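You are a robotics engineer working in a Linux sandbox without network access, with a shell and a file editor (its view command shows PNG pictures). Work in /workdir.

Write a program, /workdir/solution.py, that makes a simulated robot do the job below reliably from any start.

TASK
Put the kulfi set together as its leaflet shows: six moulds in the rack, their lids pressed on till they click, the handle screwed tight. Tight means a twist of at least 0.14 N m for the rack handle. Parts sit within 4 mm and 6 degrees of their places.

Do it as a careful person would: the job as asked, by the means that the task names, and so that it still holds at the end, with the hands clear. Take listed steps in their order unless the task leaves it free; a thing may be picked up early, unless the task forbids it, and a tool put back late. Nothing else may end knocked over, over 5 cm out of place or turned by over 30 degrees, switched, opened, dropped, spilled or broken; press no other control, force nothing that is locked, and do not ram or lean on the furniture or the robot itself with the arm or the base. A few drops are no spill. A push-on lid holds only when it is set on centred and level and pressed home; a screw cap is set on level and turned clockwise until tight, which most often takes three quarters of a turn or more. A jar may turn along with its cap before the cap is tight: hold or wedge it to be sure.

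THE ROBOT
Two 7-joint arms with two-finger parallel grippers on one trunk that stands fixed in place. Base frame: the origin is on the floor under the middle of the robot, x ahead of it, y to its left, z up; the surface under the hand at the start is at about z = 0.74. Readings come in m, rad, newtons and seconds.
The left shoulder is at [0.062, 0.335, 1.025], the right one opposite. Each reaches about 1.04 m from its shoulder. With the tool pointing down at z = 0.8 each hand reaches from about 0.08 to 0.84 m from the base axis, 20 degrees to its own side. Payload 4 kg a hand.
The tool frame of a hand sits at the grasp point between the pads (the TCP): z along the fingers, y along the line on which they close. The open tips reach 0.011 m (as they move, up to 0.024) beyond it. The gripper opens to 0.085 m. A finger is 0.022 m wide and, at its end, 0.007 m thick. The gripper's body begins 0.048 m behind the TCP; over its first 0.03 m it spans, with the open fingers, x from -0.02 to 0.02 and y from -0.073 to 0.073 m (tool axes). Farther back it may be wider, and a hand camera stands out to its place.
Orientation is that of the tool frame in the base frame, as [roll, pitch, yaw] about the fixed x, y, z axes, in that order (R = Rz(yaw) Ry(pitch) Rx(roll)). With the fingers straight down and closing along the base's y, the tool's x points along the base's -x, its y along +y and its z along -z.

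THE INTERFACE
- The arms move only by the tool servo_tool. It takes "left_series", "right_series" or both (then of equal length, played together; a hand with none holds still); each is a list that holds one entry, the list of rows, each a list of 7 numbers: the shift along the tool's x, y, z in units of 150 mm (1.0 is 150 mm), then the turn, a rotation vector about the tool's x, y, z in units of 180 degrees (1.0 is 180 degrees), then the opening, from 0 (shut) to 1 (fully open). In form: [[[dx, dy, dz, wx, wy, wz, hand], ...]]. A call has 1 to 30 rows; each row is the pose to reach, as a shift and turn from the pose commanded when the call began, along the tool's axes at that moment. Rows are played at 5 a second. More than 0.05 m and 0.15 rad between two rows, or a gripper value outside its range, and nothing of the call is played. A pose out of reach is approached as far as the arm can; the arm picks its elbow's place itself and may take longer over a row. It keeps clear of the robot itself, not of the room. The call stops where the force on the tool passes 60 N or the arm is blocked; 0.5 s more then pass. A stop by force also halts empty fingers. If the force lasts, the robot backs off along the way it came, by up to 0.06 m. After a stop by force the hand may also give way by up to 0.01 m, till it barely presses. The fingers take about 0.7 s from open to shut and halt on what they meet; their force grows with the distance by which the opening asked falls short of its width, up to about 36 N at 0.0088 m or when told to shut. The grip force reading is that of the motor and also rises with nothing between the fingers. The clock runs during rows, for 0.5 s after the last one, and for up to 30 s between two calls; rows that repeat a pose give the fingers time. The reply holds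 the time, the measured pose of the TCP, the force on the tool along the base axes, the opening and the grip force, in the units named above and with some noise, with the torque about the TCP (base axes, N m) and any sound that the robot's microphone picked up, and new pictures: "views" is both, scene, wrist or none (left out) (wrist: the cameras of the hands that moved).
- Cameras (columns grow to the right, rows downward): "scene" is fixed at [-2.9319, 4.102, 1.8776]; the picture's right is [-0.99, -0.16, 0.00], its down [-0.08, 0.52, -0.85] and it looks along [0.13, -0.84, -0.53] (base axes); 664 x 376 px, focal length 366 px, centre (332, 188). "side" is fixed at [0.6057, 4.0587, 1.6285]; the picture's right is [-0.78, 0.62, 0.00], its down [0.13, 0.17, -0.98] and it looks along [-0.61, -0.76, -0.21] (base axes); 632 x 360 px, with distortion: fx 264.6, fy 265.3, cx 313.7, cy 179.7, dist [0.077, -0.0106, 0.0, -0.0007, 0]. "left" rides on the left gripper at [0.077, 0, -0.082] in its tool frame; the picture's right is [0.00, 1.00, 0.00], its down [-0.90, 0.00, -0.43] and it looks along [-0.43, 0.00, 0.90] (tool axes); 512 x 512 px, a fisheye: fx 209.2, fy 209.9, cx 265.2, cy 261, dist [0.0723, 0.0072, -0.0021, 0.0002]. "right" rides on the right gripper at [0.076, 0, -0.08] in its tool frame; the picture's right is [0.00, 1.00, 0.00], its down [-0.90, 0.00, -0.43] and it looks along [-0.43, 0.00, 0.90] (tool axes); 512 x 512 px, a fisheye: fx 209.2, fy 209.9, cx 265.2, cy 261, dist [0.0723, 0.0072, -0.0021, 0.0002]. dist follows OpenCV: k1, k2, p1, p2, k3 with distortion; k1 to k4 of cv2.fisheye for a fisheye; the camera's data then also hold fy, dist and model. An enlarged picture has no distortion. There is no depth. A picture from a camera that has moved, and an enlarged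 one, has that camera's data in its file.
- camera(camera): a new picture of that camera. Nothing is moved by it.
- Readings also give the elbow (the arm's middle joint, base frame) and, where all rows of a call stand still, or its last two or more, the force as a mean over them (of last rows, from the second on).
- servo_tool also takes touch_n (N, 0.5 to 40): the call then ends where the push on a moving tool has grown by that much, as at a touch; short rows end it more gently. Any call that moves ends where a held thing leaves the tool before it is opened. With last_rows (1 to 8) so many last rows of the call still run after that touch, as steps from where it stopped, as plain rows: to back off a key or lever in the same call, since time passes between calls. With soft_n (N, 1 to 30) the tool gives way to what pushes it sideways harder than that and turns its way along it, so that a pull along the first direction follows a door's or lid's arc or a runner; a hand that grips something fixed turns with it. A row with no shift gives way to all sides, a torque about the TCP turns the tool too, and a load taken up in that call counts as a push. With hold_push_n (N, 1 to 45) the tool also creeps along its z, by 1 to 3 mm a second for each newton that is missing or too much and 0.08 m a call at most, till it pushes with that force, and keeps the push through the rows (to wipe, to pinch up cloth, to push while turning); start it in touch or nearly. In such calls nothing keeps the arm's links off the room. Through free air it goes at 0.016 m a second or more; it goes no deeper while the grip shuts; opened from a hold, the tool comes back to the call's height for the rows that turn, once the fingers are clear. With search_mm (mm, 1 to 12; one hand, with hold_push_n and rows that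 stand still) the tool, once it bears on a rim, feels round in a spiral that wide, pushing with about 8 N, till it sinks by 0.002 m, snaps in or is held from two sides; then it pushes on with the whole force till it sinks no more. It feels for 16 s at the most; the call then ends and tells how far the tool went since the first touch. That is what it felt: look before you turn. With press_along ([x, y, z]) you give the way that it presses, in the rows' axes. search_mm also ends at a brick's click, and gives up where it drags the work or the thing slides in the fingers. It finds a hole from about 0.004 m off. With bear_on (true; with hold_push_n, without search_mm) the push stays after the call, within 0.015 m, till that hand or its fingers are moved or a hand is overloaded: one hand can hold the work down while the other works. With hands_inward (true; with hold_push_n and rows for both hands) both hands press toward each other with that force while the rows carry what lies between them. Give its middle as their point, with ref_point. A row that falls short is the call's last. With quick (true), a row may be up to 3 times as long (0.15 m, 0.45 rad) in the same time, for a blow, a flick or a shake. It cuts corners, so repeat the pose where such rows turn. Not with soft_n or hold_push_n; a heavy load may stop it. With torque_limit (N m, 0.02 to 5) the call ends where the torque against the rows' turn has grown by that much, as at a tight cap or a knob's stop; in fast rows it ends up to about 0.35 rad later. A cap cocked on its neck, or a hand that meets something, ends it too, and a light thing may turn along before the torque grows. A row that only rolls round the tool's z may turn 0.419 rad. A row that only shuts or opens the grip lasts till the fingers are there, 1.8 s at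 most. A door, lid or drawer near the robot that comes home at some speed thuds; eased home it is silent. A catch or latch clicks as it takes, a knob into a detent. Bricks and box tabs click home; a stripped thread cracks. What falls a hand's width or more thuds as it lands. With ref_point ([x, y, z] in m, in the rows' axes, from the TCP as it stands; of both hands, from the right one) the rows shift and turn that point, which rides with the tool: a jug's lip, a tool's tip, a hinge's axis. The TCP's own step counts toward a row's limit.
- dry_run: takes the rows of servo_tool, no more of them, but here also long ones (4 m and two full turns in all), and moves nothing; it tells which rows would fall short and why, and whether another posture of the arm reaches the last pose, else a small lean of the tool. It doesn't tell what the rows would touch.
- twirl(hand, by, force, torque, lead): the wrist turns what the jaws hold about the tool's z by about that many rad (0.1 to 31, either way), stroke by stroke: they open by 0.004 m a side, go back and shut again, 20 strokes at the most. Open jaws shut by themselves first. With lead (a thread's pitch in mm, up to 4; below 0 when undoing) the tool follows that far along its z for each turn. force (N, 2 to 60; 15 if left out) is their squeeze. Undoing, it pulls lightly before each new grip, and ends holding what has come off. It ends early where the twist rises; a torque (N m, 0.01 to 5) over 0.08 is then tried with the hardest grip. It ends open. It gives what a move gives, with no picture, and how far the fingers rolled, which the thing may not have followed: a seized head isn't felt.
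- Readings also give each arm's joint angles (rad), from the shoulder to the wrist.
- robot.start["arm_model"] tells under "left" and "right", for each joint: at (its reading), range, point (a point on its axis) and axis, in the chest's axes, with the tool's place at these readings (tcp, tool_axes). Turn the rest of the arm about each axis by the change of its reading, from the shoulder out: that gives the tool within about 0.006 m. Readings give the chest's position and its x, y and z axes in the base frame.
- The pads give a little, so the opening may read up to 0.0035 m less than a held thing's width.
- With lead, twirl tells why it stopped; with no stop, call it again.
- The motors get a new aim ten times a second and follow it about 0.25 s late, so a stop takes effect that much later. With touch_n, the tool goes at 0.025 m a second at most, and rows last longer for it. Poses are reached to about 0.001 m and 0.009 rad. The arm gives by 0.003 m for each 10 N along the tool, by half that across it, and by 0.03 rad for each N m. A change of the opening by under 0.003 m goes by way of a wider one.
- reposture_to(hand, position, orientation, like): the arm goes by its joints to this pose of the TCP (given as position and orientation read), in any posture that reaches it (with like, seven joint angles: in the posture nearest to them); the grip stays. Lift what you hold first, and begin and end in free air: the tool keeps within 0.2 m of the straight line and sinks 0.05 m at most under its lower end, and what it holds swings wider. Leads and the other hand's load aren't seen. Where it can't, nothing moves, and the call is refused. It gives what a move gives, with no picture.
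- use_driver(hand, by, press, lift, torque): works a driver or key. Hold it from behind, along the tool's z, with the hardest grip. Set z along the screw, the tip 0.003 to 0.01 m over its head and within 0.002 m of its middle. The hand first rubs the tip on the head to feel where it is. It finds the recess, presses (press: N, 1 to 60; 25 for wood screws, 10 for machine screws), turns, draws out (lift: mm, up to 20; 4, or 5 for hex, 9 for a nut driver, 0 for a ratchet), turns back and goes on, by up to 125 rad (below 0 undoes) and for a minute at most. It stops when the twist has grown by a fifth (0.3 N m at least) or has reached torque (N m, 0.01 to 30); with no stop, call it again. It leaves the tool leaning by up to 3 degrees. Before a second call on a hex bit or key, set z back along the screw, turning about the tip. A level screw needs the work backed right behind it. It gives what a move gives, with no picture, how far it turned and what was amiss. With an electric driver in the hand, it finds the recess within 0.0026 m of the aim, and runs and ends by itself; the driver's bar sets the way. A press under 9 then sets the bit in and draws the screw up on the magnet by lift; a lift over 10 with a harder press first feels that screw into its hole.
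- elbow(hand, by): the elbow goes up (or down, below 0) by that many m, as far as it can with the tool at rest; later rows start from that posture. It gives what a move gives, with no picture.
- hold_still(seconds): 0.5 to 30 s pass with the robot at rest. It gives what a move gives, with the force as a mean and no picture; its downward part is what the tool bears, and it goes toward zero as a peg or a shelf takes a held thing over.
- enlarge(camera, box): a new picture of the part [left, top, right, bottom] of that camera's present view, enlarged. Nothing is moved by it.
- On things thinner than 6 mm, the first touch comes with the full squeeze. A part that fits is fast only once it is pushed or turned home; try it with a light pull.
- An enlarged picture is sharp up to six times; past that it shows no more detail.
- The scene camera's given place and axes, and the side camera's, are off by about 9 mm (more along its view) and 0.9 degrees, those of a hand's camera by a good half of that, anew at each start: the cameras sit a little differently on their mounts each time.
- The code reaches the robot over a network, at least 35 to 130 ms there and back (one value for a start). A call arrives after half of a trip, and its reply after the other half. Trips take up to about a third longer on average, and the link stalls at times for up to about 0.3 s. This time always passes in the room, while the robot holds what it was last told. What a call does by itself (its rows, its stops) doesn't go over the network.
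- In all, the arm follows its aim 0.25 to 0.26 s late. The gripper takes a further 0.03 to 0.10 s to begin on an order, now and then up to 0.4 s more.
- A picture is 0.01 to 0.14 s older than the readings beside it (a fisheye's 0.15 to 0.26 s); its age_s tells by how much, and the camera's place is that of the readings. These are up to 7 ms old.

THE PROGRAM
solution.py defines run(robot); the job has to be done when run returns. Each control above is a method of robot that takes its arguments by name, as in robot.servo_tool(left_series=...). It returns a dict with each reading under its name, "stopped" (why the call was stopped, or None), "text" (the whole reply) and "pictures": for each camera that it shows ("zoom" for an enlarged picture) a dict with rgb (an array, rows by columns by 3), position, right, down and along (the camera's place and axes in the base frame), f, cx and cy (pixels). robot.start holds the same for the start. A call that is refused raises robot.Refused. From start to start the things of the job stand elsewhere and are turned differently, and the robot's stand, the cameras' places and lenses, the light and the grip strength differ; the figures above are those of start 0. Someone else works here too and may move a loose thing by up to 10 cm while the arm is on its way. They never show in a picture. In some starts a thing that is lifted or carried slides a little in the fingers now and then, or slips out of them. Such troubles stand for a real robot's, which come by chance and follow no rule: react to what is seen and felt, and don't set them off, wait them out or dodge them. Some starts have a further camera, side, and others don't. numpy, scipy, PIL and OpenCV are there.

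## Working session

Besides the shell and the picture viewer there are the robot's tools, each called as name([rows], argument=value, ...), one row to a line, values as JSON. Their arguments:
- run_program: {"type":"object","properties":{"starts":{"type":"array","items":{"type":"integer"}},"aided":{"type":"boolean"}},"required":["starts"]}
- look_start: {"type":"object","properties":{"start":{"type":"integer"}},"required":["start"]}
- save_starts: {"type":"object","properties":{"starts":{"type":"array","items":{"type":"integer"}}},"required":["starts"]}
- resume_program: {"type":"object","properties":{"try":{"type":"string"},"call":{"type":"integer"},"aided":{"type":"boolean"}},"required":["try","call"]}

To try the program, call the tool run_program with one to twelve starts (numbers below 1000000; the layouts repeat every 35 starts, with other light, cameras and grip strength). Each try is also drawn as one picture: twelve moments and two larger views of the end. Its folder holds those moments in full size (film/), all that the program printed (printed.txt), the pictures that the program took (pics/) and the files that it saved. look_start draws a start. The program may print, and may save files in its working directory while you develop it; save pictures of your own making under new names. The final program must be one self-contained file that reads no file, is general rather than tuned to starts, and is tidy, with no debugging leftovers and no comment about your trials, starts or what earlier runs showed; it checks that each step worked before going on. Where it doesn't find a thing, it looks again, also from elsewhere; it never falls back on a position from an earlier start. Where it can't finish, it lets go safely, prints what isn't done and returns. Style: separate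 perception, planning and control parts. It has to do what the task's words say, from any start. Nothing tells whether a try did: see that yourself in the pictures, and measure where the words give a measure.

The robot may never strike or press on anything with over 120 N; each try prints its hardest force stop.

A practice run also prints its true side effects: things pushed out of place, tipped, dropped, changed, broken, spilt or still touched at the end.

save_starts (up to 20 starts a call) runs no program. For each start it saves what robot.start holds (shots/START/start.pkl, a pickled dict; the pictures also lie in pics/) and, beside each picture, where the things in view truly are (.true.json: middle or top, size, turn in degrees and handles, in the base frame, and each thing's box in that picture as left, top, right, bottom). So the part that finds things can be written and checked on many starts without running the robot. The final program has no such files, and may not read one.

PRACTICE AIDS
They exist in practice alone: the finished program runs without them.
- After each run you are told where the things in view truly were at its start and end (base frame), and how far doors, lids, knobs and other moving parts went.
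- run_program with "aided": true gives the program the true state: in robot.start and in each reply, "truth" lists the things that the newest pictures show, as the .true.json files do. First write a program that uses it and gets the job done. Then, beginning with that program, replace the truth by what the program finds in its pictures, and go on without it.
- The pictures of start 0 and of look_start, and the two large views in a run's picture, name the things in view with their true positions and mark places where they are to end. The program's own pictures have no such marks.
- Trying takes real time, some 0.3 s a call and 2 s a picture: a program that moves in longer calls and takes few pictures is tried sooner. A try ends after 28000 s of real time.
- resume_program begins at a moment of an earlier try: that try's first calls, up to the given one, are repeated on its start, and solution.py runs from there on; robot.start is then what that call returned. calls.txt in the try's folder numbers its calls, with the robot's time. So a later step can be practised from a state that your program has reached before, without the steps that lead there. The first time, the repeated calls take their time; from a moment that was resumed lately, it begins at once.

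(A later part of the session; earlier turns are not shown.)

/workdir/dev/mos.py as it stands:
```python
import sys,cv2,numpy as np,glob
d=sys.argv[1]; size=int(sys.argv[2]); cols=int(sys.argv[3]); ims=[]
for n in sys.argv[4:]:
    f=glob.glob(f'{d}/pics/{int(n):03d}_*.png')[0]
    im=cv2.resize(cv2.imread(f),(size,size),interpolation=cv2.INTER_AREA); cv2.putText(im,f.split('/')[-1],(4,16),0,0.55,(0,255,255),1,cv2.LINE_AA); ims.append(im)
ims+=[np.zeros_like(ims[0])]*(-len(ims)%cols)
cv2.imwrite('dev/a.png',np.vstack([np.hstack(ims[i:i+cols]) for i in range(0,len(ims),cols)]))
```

```bash
cd /workdir && cat src/30_plan.py
```

```text
# ======================================================================================
# Planning
# ======================================================================================

TRAVEL_FLOOR = TABLE + 0.11    # on its way, a hand and its load stay above all that stands on the table
CAMERA_IN_TOOL, SIGHT_IN_TOOL = np.array([0.077, 0, -0.082]), unit([-0.27, 0, 0.96])
PEERING_LEAN = np.radians(48)
MAST = np.array([0.02, 0.0, 0.09, 1.6])
LEAST_WRIST_BEND, MOST_ELBOW_BEND = 0.15, 2.48    # beyond these the robot may swing its elbow out
NEAREST_LEAFLET, NEAREST_WALL = 0.80, -0.48    # assumed until they have been seen
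# The room left to the joints' limits, the arm and the hand; a plan leaves more, since close looks will correct it.
PLANNING_MARGINS, LEAST_MARGINS = (0.07, 0.005, 0.002), (0.04, -0.003, 0.0003)


class Kinematics:
    """An arm as the robot describes it. Postures come in rows of seven joint angles."""

    def __init__(self, model, chest):
        self.at, self.limits = np.array(model["at"]), np.array(model["range"])
        self.limits[5, 0] = LEAST_WRIST_BEND
        self.limits[3, 1] = min(self.limits[3, 1], MOST_ELBOW_BEND)
        self.axes, self.points = unit(model["axis"]), np.array(model["point"]) + chest
        tool_axes = Rotation.from_matrix(np.array(model["tool_axes"]).T).as_matrix()
        self.tool = Pose(np.array(model["tcp"]) + chest, tool_axes)
        tcp, self.stretched, points, axes = (column[0] for column in self.forward(np.zeros((1, 7))))
        self.signs, self.shoulder = np.sign(axes.sum(1)), points[1]
        self.upper_arm, self.forearm, self.hand = np.diff([*points[[1, 3, 5], 2], tcp[2]])

    def forward(self, q):
        """For each posture the tool's place and axes, and each joint's place and axis."""
        spins = turn(((q - self.at)[..., None] * self.axes).reshape(-1, 3)).reshape(-1, 7, 3, 3)
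        R, shift = np.tile(np.eye(3), (len(q), 1, 1)), np.zeros((len(q), 3))
        points, axes = [], []
        for j in range(7):
            points.append(R @ self.points[j] + shift)
            axes.append(R @ self.axes[j])
            R = R @ spins[:, j]
            shift = points[-1] - R @ self.points[j]
        return R @ self.tool.p + shift, R @ self.tool.R, np.stack(points, 1), np.stack(axes, 1)

    def pose(self, posture):
        return Pose(*(column[0] for column in self.forward(posture[None])[:2]))

    def settle(self, q, pose):
        """The postures in which the robot's own servo would reach that nearby pose, and their misses."""
        for _ in range(4):
            p, R, points, axes = self.forward(q)
            J = np.concatenate([np.cross(axes, p[:, None] - points), axes], 2)
            miss = np.hstack([pose.p - p, Rotation.from_matrix(pose.R @ R.transpose(0, 2, 1)).as_rotvec()])
            q = q + (J @ np.linalg.solve(J.transpose(0, 2, 1) @ J + 1e-5 * np.eye(6), miss[..., None]))[..., 0]
        return q, np.abs(miss).max(1)

    def reaches(self, pose):
        span = np.linalg.norm(pose.p - self.hand * pose.axis - self.shoulder)
        return 0.27 < span < self.upper_arm + self.forearm - 0.008

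    def postures(self, pose):
        """Postures that come close to the pose, with the elbow swung to various sides."""
        def euler(M):
            return np.stack([np.arctan2(M[:, 1, 2], M[:, 0, 2]), np.arccos(M[:, 2, 2].clip(-1, 1)),
                             np.arctan2(M[:, 2, 1], -M[:, 2, 0])], 1)

        if not self.reaches(pose):
            return np.zeros((0, 7))
        line = pose.p - self.hand * pose.axis - self.shoulder
        span, swivels = np.linalg.norm(line), np.linspace(-1.4, 1.4, 15)
        lift = np.arccos((self.upper_arm ** 2 + span ** 2 - self.forearm ** 2) / (2 * self.upper_arm * span))
        upper = (np.sin(lift) * level(swivels) + np.cos(lift) * UP) @ axes_from(line, UP).T
        fore = unit(line - self.upper_arm * upper)
        hinge = unit(np.cross(upper, fore))
        shoulder = np.stack([np.cross(hinge, upper), hinge, upper], 2)
        wrist = np.stack([np.cross(hinge, fore), hinge, fore], 1) @ pose.R @ self.stretched.T
        bend = np.arccos((upper * fore).sum(1))
        q = np.column_stack([euler(shoulder), bend, euler(wrist)]) * self.signs
        return q[self.slack(q) > 0.1]

    def slack(self, q):
        return np.minimum(q - self.limits[:, 0], self.limits[:, 1] - q).min(-1)

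    def balls(self, q):
        """Balls that cover the arm from the shoulder to the gripper's base: their middles and radii."""
        p, R, points, _ = self.forward(q)
        knots = [points[:, 1], points[:, 3], points[:, 5], p - 0.19 * R[:, :, 2]]
        middles = [a + share * (b - a) for a, b, count in zip(knots, knots[1:], (7, 6, 3))
                   for share in np.arange(1, count + 1) / count]
        return np.stack(middles, 1), np.repeat([0.07, 0.08, 0.054, 0.06, 0.048], [6, 1, 5, 1, 3])

    def envelope(self, posture, width):
        """Balls (x, y, z, radius) that cover the whole arm with its hand."""
        middles, radii = self.balls(posture[None])
        groups = [(middles[0], radii), (self.shoulder - np.outer([0, 0.1, 0.2], UP), 0.07),
                  (self.pose(posture).place(hand_points(round(width, 3))[::2]), 0.003)]
        return np.vstack([np.column_stack(np.broadcast_arrays(*points.T, radius)) for points, radius in groups])


@lru_cache
def hand_points(width):
    """Points on the surface of a hand that is open to that width, in the tool frame."""
    points = []
    for box in np.vstack([finger_boxes(width), WRIST_BOXES]):
        low, high = box[0::2], box[1::2]
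        grid = np.array(list(product(*[np.linspace(a, b, int((b - a) / 0.014) + 2) for a, b in zip(low, high)])))
        points.append(grid[((grid == low) | (grid == high)).any(1)])
    return np.vstack(points)


class Space:
    """What an arm has to keep clear of: the things of the scene, the mast and some balls of the other arm.

    The parts of the set may be counted on to give way by so much.
    """

    def __init__(self, scene, balls, without=None, give=0.0):
        parts = [posts_of(part) - give * np.array([0, 0, 1, 0.5]) for part in scene.parts() if part is not without]
        self.posts = np.vstack([MAST, np.insert(scene.clutter, 2, 0.008, axis=1), *parts])
        self.wall = NEAREST_WALL if scene.wall is None else scene.wall - 0.004
        self.leaflet, self.balls = scene.leaflet, balls

    def gaps(self, points):
        """The distance of each point from the nearest thing above the table; negative inside of one."""
        flat = points.reshape(-1, 3)
        low, high = flat.min(0), flat.max(0)
        x, y, z = self.leaflet.inverse().place(flat).T if self.leaflet else (flat - [NEAREST_LEAFLET, 0, TABLE]).T
        beside = np.abs(y) - (LEAFLET_WIDTH / 2 if self.leaflet else np.inf)
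        gap = np.maximum.reduce([z * np.sin(LEAFLET_LEAN) - x * np.cos(LEAFLET_LEAN), beside, z - LEAFLET_HEIGHT])
        gap = np.minimum(gap, flat[:, 1] - self.wall)
        posts = self.posts[(np.linalg.norm(self.posts[:, :2] - self.posts[:, :2].clip(low[:2], high[:2]), axis=1)
                            < self.posts[:, 2] + 0.08) & (self.posts[:, 3] > low[2] - 0.08)]
        balls = self.balls[np.linalg.norm(self.balls[:, :3] - self.balls[:, :3].clip(low, high), axis=1)
                           < self.balls[:, 3] + 0.1]
        to_posts = np.maximum(cdist(flat[:, :2], posts[:, :2]) - posts[:, 2], flat[:, 2:] - posts[:, 3])
        to_balls = cdist(flat, balls[:, :3]) - balls[:, 3] - 0.02
        gap = np.column_stack([gap, to_posts, to_balls]).min(1)
        return gap.reshape(points.shape[:-1])


@dataclass(eq=False)
class Approach:
    """A way to bring the tool to a goal: by the joints to the lookout, and on in straight lines by way of the hover."""
    goal: Pose
    hover: Pose
    lookout: Pose
    cost: float
    posture: np.ndarray = None
    choice: object = None


class Planner:
    """Plans for one arm, from its present posture, with a hand that is open to some width and may carry a load.

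    The whim is a function that gives a random cost, so that a plan that has failed isn't simply made again.
    """

    def __init__(self, kinematics, posture, space, width, load, whim):
        self.kinematics, self.posture, self.space, self.whim = kinematics, posture, space, whim
        self.width, self.hand = width, hand_points(round(width, 3))
        self.beyond_tips = self.hand[:, 2] < fingertip(width) - 0.005
        self.carried = np.vstack([self.hand, *load.pieces(12)]) if load else self.hand

    def hand_gap(self, tool):
        points = tool.place(self.hand)
        return self.space.gaps(points).min() if points[self.beyond_tips, 2].min() > TABLE + 0.001 else -1.0

    def arm_gaps(self, q):
        middles, radii = self.kinematics.balls(q)
        return (np.minimum(self.space.gaps(middles), middles[..., 2] - TABLE - 0.05) - radii).min(1)

    def strain(self, q):
        """How awkward postures are: far from here, twisted, near a limit or near a thing."""
        return (0.15 * np.abs(q - self.posture).max(1) + 0.04 * (q[:, 0::2] ** 2).sum(1)
                + 0.05 / self.kinematics.slack(q).clip(0.02) + 0.006 / self.arm_gaps(q).clip(0.0005))

    def raised(self, tool):
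        return tool.shifted(UP * max(0, TRAVEL_FLOOR + 0.012 - tool.place(self.carried)[:, 2].min()))

    def blindness(self, tool, watched):
        """A cost for a pose from which the gripper hides most of the watched points."""
        seen = past_fingers(CAMERA_IN_TOOL, tool.inverse().place(watched), self.width, 0.001)
        return 10 * max(0, 0.35 - seen.mean())

    def follow(self, q, poses, margins=PLANNING_MARGINS):
        """The postures after straight moves through these poses, and which of them stay clear all the way."""
        (for_joints, for_arm, for_hand), good = margins, np.ones(len(q), bool)
        for start, end in zip(poses, poses[1:]):
            count = int(max(np.linalg.norm(end.p - start.p) / 0.04, start.angle_to(end) / 0.2)) + 1
            for share in np.arange(1, count + 1) / count:
                pose = start.toward(end, share)
                q, miss = self.kinematics.settle(q, pose)
                good &= (miss < 0.001) & (self.kinematics.slack(q) > for_joints) & (self.arm_gaps(q) > for_arm)
                good &= self.hand_gap(pose) > for_hand
        return q, good

    def can_follow(self, posture, poses):
        return self.follow(posture[None], [self.kinematics.pose(posture), *poses], LEAST_MARGINS)[1][0]

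    def approaches(self, goals, stand_off=0.0, watched=None):
        """The workable approaches to goals that come as (tool pose, cost, choice), the cheapest first.

        The watched points are those that the camera should see from the lookout.
        """
        drafts = []
        for goal, cost, choice in goals:
            hover = self.raised(goal.shifted(-stand_off * goal.axis))
            if not (self.kinematics.reaches(goal) and self.kinematics.reaches(hover)):
                continue
            gap, q = self.hand_gap(goal), self.kinematics.postures(goal)
            if gap > 0.0025 and len(q):
                lookout = self.raised(peering(hover))
                cost += 0.003 / gap + self.strain(q).min() + self.whim()
                cost += 0 if watched is None else self.blindness(lookout, watched)
                drafts.append(Approach(goal, hover, lookout, cost, choice=choice))
        for draft in sorted(drafts, key=lambda draft: draft.cost):
            at_goal, _ = self.kinematics.settle(self.kinematics.postures(draft.goal), draft.goal)
            entry = draft.goal.shifted(0.03 * upward(draft.goal.R[:, 1]))
            outside, good = self.follow(at_goal, [draft.goal, entry, draft.hover, draft.lookout])
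            good &= (self.arm_gaps(at_goal) > 0.005) & (self.arm_gaps(outside) > 0.005)
            if good.any():
                strain = self.strain(at_goal) + self.strain(outside)
                yield replace(draft, posture=outside[good][strain[good].argmin()])

    def best(self, goals, stand_off=0.0, watched=None):
        return next(self.approaches(goals, stand_off, watched), None)

    def room(self, q):
        """How much more room than it needs for travelling the arm has in each posture."""
        p, R, _, _ = self.kinematics.forward(q)
        points = p[:, None] + self.carried[::3] @ R.transpose(0, 2, 1)
        hand = np.minimum(self.space.gaps(points) - 0.012, points[..., 2] - TRAVEL_FLOOR).min(1)
        return np.minimum(hand, self.arm_gaps(q) - 0.005)

    def route(self, goal, random):
        """Postures that lead to that one, each in a straight line of the joints from the last, or None."""
        def line(a, b):
            return np.linspace(a, b, 3 + int(np.abs(b - a).sum() / 0.08))

        def length(way):
            return np.abs(np.diff([self.posture, *way], axis=0)).max(1).sum() + 0.4 * len(way)

        def legs(a, b):
            """The robot only keeps to the joints' line where the tool stays near its own straight line."""
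            p = self.kinematics.forward(line(a, b))[0]
            stray = np.linalg.norm(p - np.linspace(p[0], p[-1], len(p)), axis=1).max()
            if stray < 0.12 and p[:, 2].min() > min(p[0, 2], p[-1, 2]) - 0.03:
                return [b]
            return legs(a, (a + b) / 2) + legs((a + b) / 2, b)

        ends = np.array([self.posture, goal])
        least = min(0, *(np.maximum(self.room(ends), [-1, -0.012]) - 0.001))
        lifted = [self.kinematics.settle(end[None], self.kinematics.pose(end).shifted([-0.02, 0, 0.06]))[0][0]
                  for end in ends]
        vias = [ends.mean(0) + random.normal(0, spread, 7) for spread in np.linspace(0.1, 0.8, 150)]
        ways = [[*first, *middle, *last, goal] for first in ([], lifted[:1]) for last in ([], lifted[1:])
                for middle in [[], *[[via] for via in vias]]]
        verdicts = {}
        for way in sorted(ways, key=length):
            pairs = list(zip([self.posture, *way], way))
            for a, b in pairs:
                key = (a.tobytes(), b.tobytes())
                if key not in verdicts:
                    verdicts[key] = self.kinematics.slack(b) > 0.05 and self.room(line(a, b)).min() >= least
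                if not verdicts[key]:
                    break
            else:
                return [leg for a, b in pairs for leg in legs(a, b)]
        return None


# ---------------------------------------------------------------- goals for the tool

def leaning(heading, lean, roll=0.0):
    """Tool axes with the fingers leaning from straight down toward that heading; unrolled, the camera is on top."""
    fingers = np.sin(lean) * level(heading) - np.cos(lean) * UP
    return axes_from(fingers, level(heading) + UP * np.sin(lean)) @ turn(roll * UP)


def peering(tool):
    """The tool's pose, tipped down if need be till the camera sees past the fingers what lies under them."""
    excess = max(0, np.arccos(np.clip(-tool.axis[2], -1, 1)) - PEERING_LEAN)
    return tool.turned(excess * unit(np.cross(UP, tool.axis)), tool.p)


def viewpoint(target, axes, distance):
    return Pose(target - axes @ (CAMERA_IN_TOOL + distance * SIGHT_IN_TOOL), axes)


def viewpoints(target, distance, slant_cost=3.0):
    """Goals from which the camera sees the target; those that look straight down cost least."""
    for heading, lean, roll in product(np.radians(range(-90, 91, 30)), np.radians([0, 15, 30, 45]), (-0.7, 0, 0.7)):
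        axes = leaning(heading, lean, roll)
        yield viewpoint(target, axes, distance), slant_cost * (1 + (axes @ SIGHT_IN_TOOL)[2]), None


def varied_approaches(planner, target, nearest, count):
    """Approaches to views of the target that differ as much as can be in direction, roll and distance."""
    easy = [approach for distance in (nearest, nearest + 0.06)
            for approach, _ in zip(planner.approaches(viewpoints(target, distance, 0.5)), range(36))]
    chosen = sorted(easy, key=lambda approach: approach.cost)[:1]
    easy = [approach for approach in easy if np.abs(approach.posture - chosen[0].posture).max() < 1.7]
    while easy and len(chosen) < count:
        chosen.append(max(easy, key=lambda approach: min(
            approach.goal.angle_to(other.goal) + np.arccos(0.9999 * approach.goal.axis @ other.goal.axis)
            + 3 * np.linalg.norm(approach.goal.p - other.goal.p) for other in chosen)))
    return chosen


@dataclass(frozen=True)
class Grasp:
    """How a kind of part is held. A slant is the angle between the fingers and the part's axis, seen from its top;
    with a negative one the hand is rolled over, so that its camera is below. Each slant comes with a cost.
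    The fingers open by the play beyond the part's width, stay higher than usual by the lift,
    and may nudge other parts aside by the give."""
    height: float
    width: float
    stand_off: float
    slants: dict
    play: float = 0.02
    lift: float = 0.0
    give: float = 0.0

    def opening(self, closing=EAST):
        """How far the fingers open; less where they close along a sloping line and so come nearer to the table."""
        return self.width + (self.play if abs(closing[2]) < 0.1 else TIGHT_PLAY)

    @property
    def ajar(self):
        return self.width + 0.009


GRASPS = {
    "mould": Grasp(height=0.076, width=0.0337, stand_off=0.0,
                   slants={48: 2, 56: 1.5, 64: 0, 72: 0, 80: 0.1, 90: 0.2, 100: 0.3, 110: 0.5, 120: 0.8, 132: 1.2,
                           -56: 0.6, -72: 0.6, -90: 0.7, -105: 0.9, -120: 1.3}),
    "lid": Grasp(height=0.0075, width=0.0426, stand_off=0.08,
                 slants={0: 0, 10: 0, 20: 0.1, 28: 0.2, 36: 0.3, 45: 0.5, 132: 1, 180: 6,
                         -15: 0.6, -30: 0.8, -45: 1, -132: 1.5}),
    "handle": Grasp(height=0.074, width=0.0315, stand_off=0.10,
                    slants={0: 0, 10: 0, 20: 0.1, 28: 0.2, 36: 0.3, 45: 0.5, 56: 0.8, 68: 1.2, 80: 1.5, 95: 2,
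                            110: 2, 125: 2, -15: 0.6, -30: 0.8, -56: 1.3, -110: 2.5}),
}
# Other places where a part can be held, as (height, width).
THIN_PLACES = {"mould": [(0.05, 0.030), (0.035, 0.0255), (0.02, 0.021)], "lid": [], "handle": [(0.038, 0.0115)]}
# The last stretch into a part's place, which leads straight down.
DROP_IN = {"mould": 0.065, "lid": 0.02, "handle": 0.045}
PICK_STAND_OFF, TIGHT_PLAY = 0.08, 0.0105
PRESSING_WIDTH, PRESSING_GAP, RUN_UP = 0.002, 0.005, 0.02
HOME_SPOT = (0.5, -0.1)    # where both hands work best


def grasp_tiers(kind, on_rack):
    """Lists of grasps, to be tried in turn.

    After the usual one come those for a part that is hemmed in: with the fingers opened less, less deep, or across
    a thinner place. On the rack they may at last brush the moulds, which have some play.
    """
    usual = GRASPS[kind]
    across = {slant: cost + 1 for slant, cost in usual.slants.items() if abs(abs(slant) - 90) < 23}
    thin = [replace(usual, height=height, width=width, slants=across) for height, width in THIN_PLACES[kind]]
    spare = [replace(grasp, play=TIGHT_PLAY, lift=lift) for grasp in [usual, *thin] for lift in (0, 0.004, 0.008)]
    return [[usual], spare] + [[replace(grasp, give=give) for grasp in spare] for give in (0.004, 0.008) if on_rack]


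def places_for(rack, part):
    """Where on the rack a part may go, as (place, cost, hole); far holes are filled first."""
    if part.kind == "handle":
        return [(rack.seat("handle"), 0, None)]
    free = "" if part.kind == "mould" else "mould"
    seats = [(rack.seat(part.kind, hole), hole) for hole, content in enumerate(rack.holes) if content == free]
    return [(seat, 8 * (rack.plate.pose.p[0] - seat.pose.p[0]), hole) for seat, hole in seats if seat.name == part.name]


def resting_places(space, part):
    """Free places near the robot where a part can be put down to be gripped anew, as (place, cost)."""
    spots = np.array(list(product(np.arange(0.38, 0.63, 0.02), np.arange(-0.30, 0.13, 0.02), [TABLE])))
    gaps = np.linalg.norm(spots[:, None, :2] - space.posts[:, :2], axis=2) - space.posts[:, 2]
    costs = 0.1 / (gaps.min(1) - 0.045).clip(0.001, 0.06) + 2 * np.linalg.norm(spots[:, :2] - HOME_SPOT, axis=1)
    for _ in range(4):
        (x, y, _), cost = spots[costs.argmin()], costs.min()
        costs[np.linalg.norm(spots[:, :2] - [x, y], axis=1) < 0.07] = np.inf
        if cost < 20 and part.kind != "mould":
            yield standing(part.kind, x, y, colour=part.colour), cost
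        if cost < 20 and part.kind == "lid":
            yield upturned(standing(part.kind, x, y, colour=part.colour)), cost + 9
        for swing in np.radians([-80, -40, 0, 40, 80]) if cost < 20 else []:
            yield lying(part.kind, x, y, np.pi + swing, part.colour), cost + 3 + 0.2 * abs(swing)


def upward(closing):
    """The way up that leads between the fingers."""
    return unit(UP - closing * closing[2])


def grip_on(part, grasp, slant, closing):
    """The tool's pose for gripping the part along that line, and how far it is raised to keep off what lies beneath."""
    axes = axes_from(part.pose.axis, np.cross(closing, part.pose.axis)) @ leaning(0.0, np.radians(slant))
    tool = Pose(part.along(grasp.height) - 0.013 * axes[:, 2], axes)
    tips = [[x, side * (width / 2 + 0.008), fingertip(width)]
            for x, side, width in product((-0.011, 0.011), (-1, 1), (grasp.width, grasp.opening(closing)))]
    raised = max(grasp.lift, TABLE + 0.0015 - tool.place(tips)[:, 2].min()) / upward(closing)[2]
    return tool.shifted(raised * upward(closing)), raised


def closing_lines(part):
    """The lines across a part along which the fingers may close."""
    if abs(part.pose.axis[2]) > 0.7:
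        return level(SPINS) @ part.pose.R.T
    spins = np.radians(np.add.outer([0, 180], [0, 10, 17, -10, -17]).ravel())
    return level(spins) @ axes_from(part.pose.axis, np.cross(part.pose.axis, UP)).T


def pick_goals(part, grasp, least_dip=0.6):
    """Goals for gripping a part with fingers that dip at least so much; the choice is (grasp, slant, closing line)."""
    for (slant, cost), closing in product(grasp.slants.items(), closing_lines(part)):
        tool, raised = grip_on(part, grasp, slant, closing)
        if tool.axis[2] < -least_dip:
            yield tool, cost + 3 * abs(closing[2]) + (raised / 0.009) ** 2, (grasp, slant, closing)


def load_at(part, slant):
    """A part as it is held at that slant, in the tool frame."""
    upright = replace(part, pose=Pose(UP))
    return upright.moved(grip_on(upright, GRASPS[part.kind], slant, NORTH)[0].inverse())


def tool_for(load, place):
    """The tool's pose that brings a load, given in the tool frame, to a place."""
    return place.pose @ load.pose.inverse()


def place_goals(load, places):
    """Goals for places that come as (part, cost, choice); the load may be spun about its axis."""
    for (place, cost, choice), spin in product(places, SPINS):
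        tool = tool_for(load, replace(place, pose=place.pose @ Pose(np.zeros(3), turn(spin * UP))))
        if tool.axis[2] < -0.1:
            yield tool, cost, choice


def corrected(goal, load, place):
    """The pose nearest to the goal that brings the load to the place."""
    axes = axes_from(place.pose.axis, goal.R @ load.pose.R[:, 0])
    return tool_for(load, replace(place, pose=Pose(place.pose.p, axes)))


def fingertips_over(point, heading, lean):
    """The tool's pose with the lower edge of the shut fingertips just over a point."""
    axes = leaning(heading, lean)
    return Pose(point + PRESSING_GAP * UP - axes @ [-0.011 * np.sign(lean), 0, fingertip(PRESSING_WIDTH)], axes)


def press_goals(lid):
    """Goals from which the fingertips can press on the middle of a lid."""
    for heading, lean in product(SPINS, np.radians([0, 15, 30, 45])):
        yield fingertips_over(lid.along(LID_HEIGHT), heading, lean), 3 * lean, None


def push_goals(space, part):
    """Goals from which the fingertips can push a part into the open; the choice is their shift."""
    points = np.vstack(part.pieces(12))
    for way, length in product(level(SPINS + heading_of(part.pose.axis)), (0.04, 0.08)):
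        gaps = space.gaps(points + np.linspace(0, length, 9)[:, None, None] * way).min(1)
        if gaps.min() < gaps[0] - 0.004 or gaps[-1] < gaps[0] + 0.004:
            continue
        behind = part.middle - (((part.middle - points) @ way).max() + RUN_UP) * way - 0.012 * UP
        cost = 60 * max(0, 0.05 - gaps[-1]) + 5 * np.linalg.norm((part.middle + length * way)[:2] - HOME_SPOT)
        headings = SPINS[::2] + heading_of(way)
        for aside, heading, lean in product((0, -0.006, 0.006, -0.012, 0.012), headings, (0, 0.3, 0.6)):
            start = np.maximum(behind + aside * np.cross(UP, way), [-np.inf, -np.inf, TABLE])
            yield fingertips_over(start, heading, lean), cost + 50 * abs(aside) + lean, (length + RUN_UP) * way


def holding_goals(rack):
    """Goals from which the fingertips can hold the plate's rim down between two moulds, well clear of the handle."""
    for gap, skew, lean in product(range(6), (-0.3, -0.15, 0, 0.15, 0.3), np.radians([42, 50, 58, 66])):
        outward = rack.plate.pose.R @ unit(hole_offset(gap + 0.5))
        point = rack.plate.along(PLATE_HEIGHT) + (PLATE_RADIUS - 0.008) * outward
        yield fingertips_over(point, heading_of(-outward) + skew, lean), abs(skew) - 1.5 * lean, None


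def spaced(start, end, step):
    """Even steps of at most that size, from just after the start to the end."""
    return np.linspace(start, end, int(abs(end - start) / step) + 2)[1:]


def screwed(pose, handle, angle):
    """A pose carried along by the handle as that is screwed in by an angle."""
    return pose.turned(-angle * UP, handle.pose.p).shifted(-UP * THREAD_LENGTH * angle / THREAD_ANGLE)


def plan_stroke(planner, handle):
    """The approach to the grip from which the handle can best be turned; its choice is (slant, closing line, sweep)."""
    grasp, strokes = GRASPS["handle"], []
    for slant in (0, 8, 16, 24, 32, 40):
        for approach in planner.approaches(pick_goals(handle, replace(grasp, slants={slant: 0})), grasp.stand_off):
            q, good = planner.follow(approach.posture[None], [approach.lookout, approach.hover, approach.goal])
            sweep = 0
            while good[0] and sweep < 3.1:
                q, good = planner.follow(q, [screwed(approach.goal, handle, sweep + more) for more in (0, 0.2)])
                good &= planner.strain(q) < planner.strain(approach.posture[None]) + 1.0
                sweep += 0.2 * good[0]
            if sweep > 0.7:
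                choice = (*approach.choice[1:], sweep - 0.2)
                strokes.append(replace(approach, choice=choice, cost=approach.cost + 5 / sweep))
        if any(stroke.choice[2] > 2.3 for stroke in strokes):
            break
    return min(strokes, key=lambda stroke: stroke.cost, default=None)
```

```bash
cd /workdir && python dev/mos.py runs/034_start34 330 4 255 263 268 269 299 305 306 312 315 316 317 345 349 350 351 378 && cp dev/a.png dev/a1.png && python dev/mos.py runs/034_start34 330 4 408 409 410 436 467 476 531 538 541 542 543 550 581 582 636 637 && cp dev/a.png dev/a2.png; sed -n 255,345p runs/034_start34/calls.txt | tr '\n' ';'
```

```text
255 484.6 s hold_still;256 484.7 s camera;257 489.0 s servo_tool;258 491.2 s reposture_to;259 492.3 s hold_still;260 492.4 s enlarge;261 497.9 s servo_tool;262 502.0 s reposture_to;263 504.3 s reposture_to;264 505.4 s hold_still;265 505.5 s camera;266 505.6 s enlarge;267 509.7 s servo_tool;268 511.9 s servo_tool;269 513.3 s servo_tool;270 514.5 s servo_tool;271 516.1 s servo_tool;272 516.2 s enlarge;273 520.0 s reposture_to;274 521.1 s hold_still;275 521.2 s enlarge;276 521.4 s enlarge;277 521.6 s enlarge;278 524.9 s servo_tool;279 526.0 s servo_tool;280 527.1 s servo_tool;281 531.3 s reposture_to;282 532.4 s hold_still;283 532.5 s camera;284 536.3 s reposture_to;285 537.4 s hold_still;286 537.5 s camera;287 539.8 s reposture_to;288 540.9 s hold_still;289 541.0 s camera;290 544.8 s reposture_to;291 547.4 s reposture_to;292 548.5 s hold_still;293 548.6 s camera;294 551.1 s reposture_to;295 552.2 s hold_still;296 552.3 s camera;297 555.5 s reposture_to;298 556.6 s hold_still;299 556.7 s camera;300 560.6 s servo_tool;301 563.5 s reposture_to;302 564.6 s hold_still;303 564.7 s enlarge;304 572.5 s reposture_to;305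 575.9 s reposture_to;306 577.0 s hold_still;307 577.1 s enlarge;308 577.4 s enlarge;309 577.5 s enlarge;310 580.8 s servo_tool;311 582.0 s servo_tool;312 583.1 s servo_tool;313 586.9 s reposture_to;314 588.0 s hold_still;315 588.1 s camera;316 591.9 s reposture_to;317 593.0 s hold_still;318 593.1 s camera;319 596.1 s reposture_to;320 597.2 s hold_still;321 597.2 s camera;322 601.6 s reposture_to;323 604.2 s reposture_to;324 605.3 s hold_still;325 605.4 s camera;326 608.0 s reposture_to;327 609.1 s hold_still;328 609.2 s camera;329 613.3 s reposture_to;330 614.4 s hold_still;331 614.5 s camera;332 618.8 s servo_tool;333 621.3 s reposture_to;334 622.4 s hold_still;335 622.5 s enlarge;336 629.8 s reposture_to;337 630.9 s hold_still;338 631.0 s camera;339 633.2 s reposture_to;340 634.3 s hold_still;341 634.4 s camera;342 636.6 s reposture_to;343 637.7 s hold_still;344 637.8 s camera;345 640.9 s reposture_to;
```

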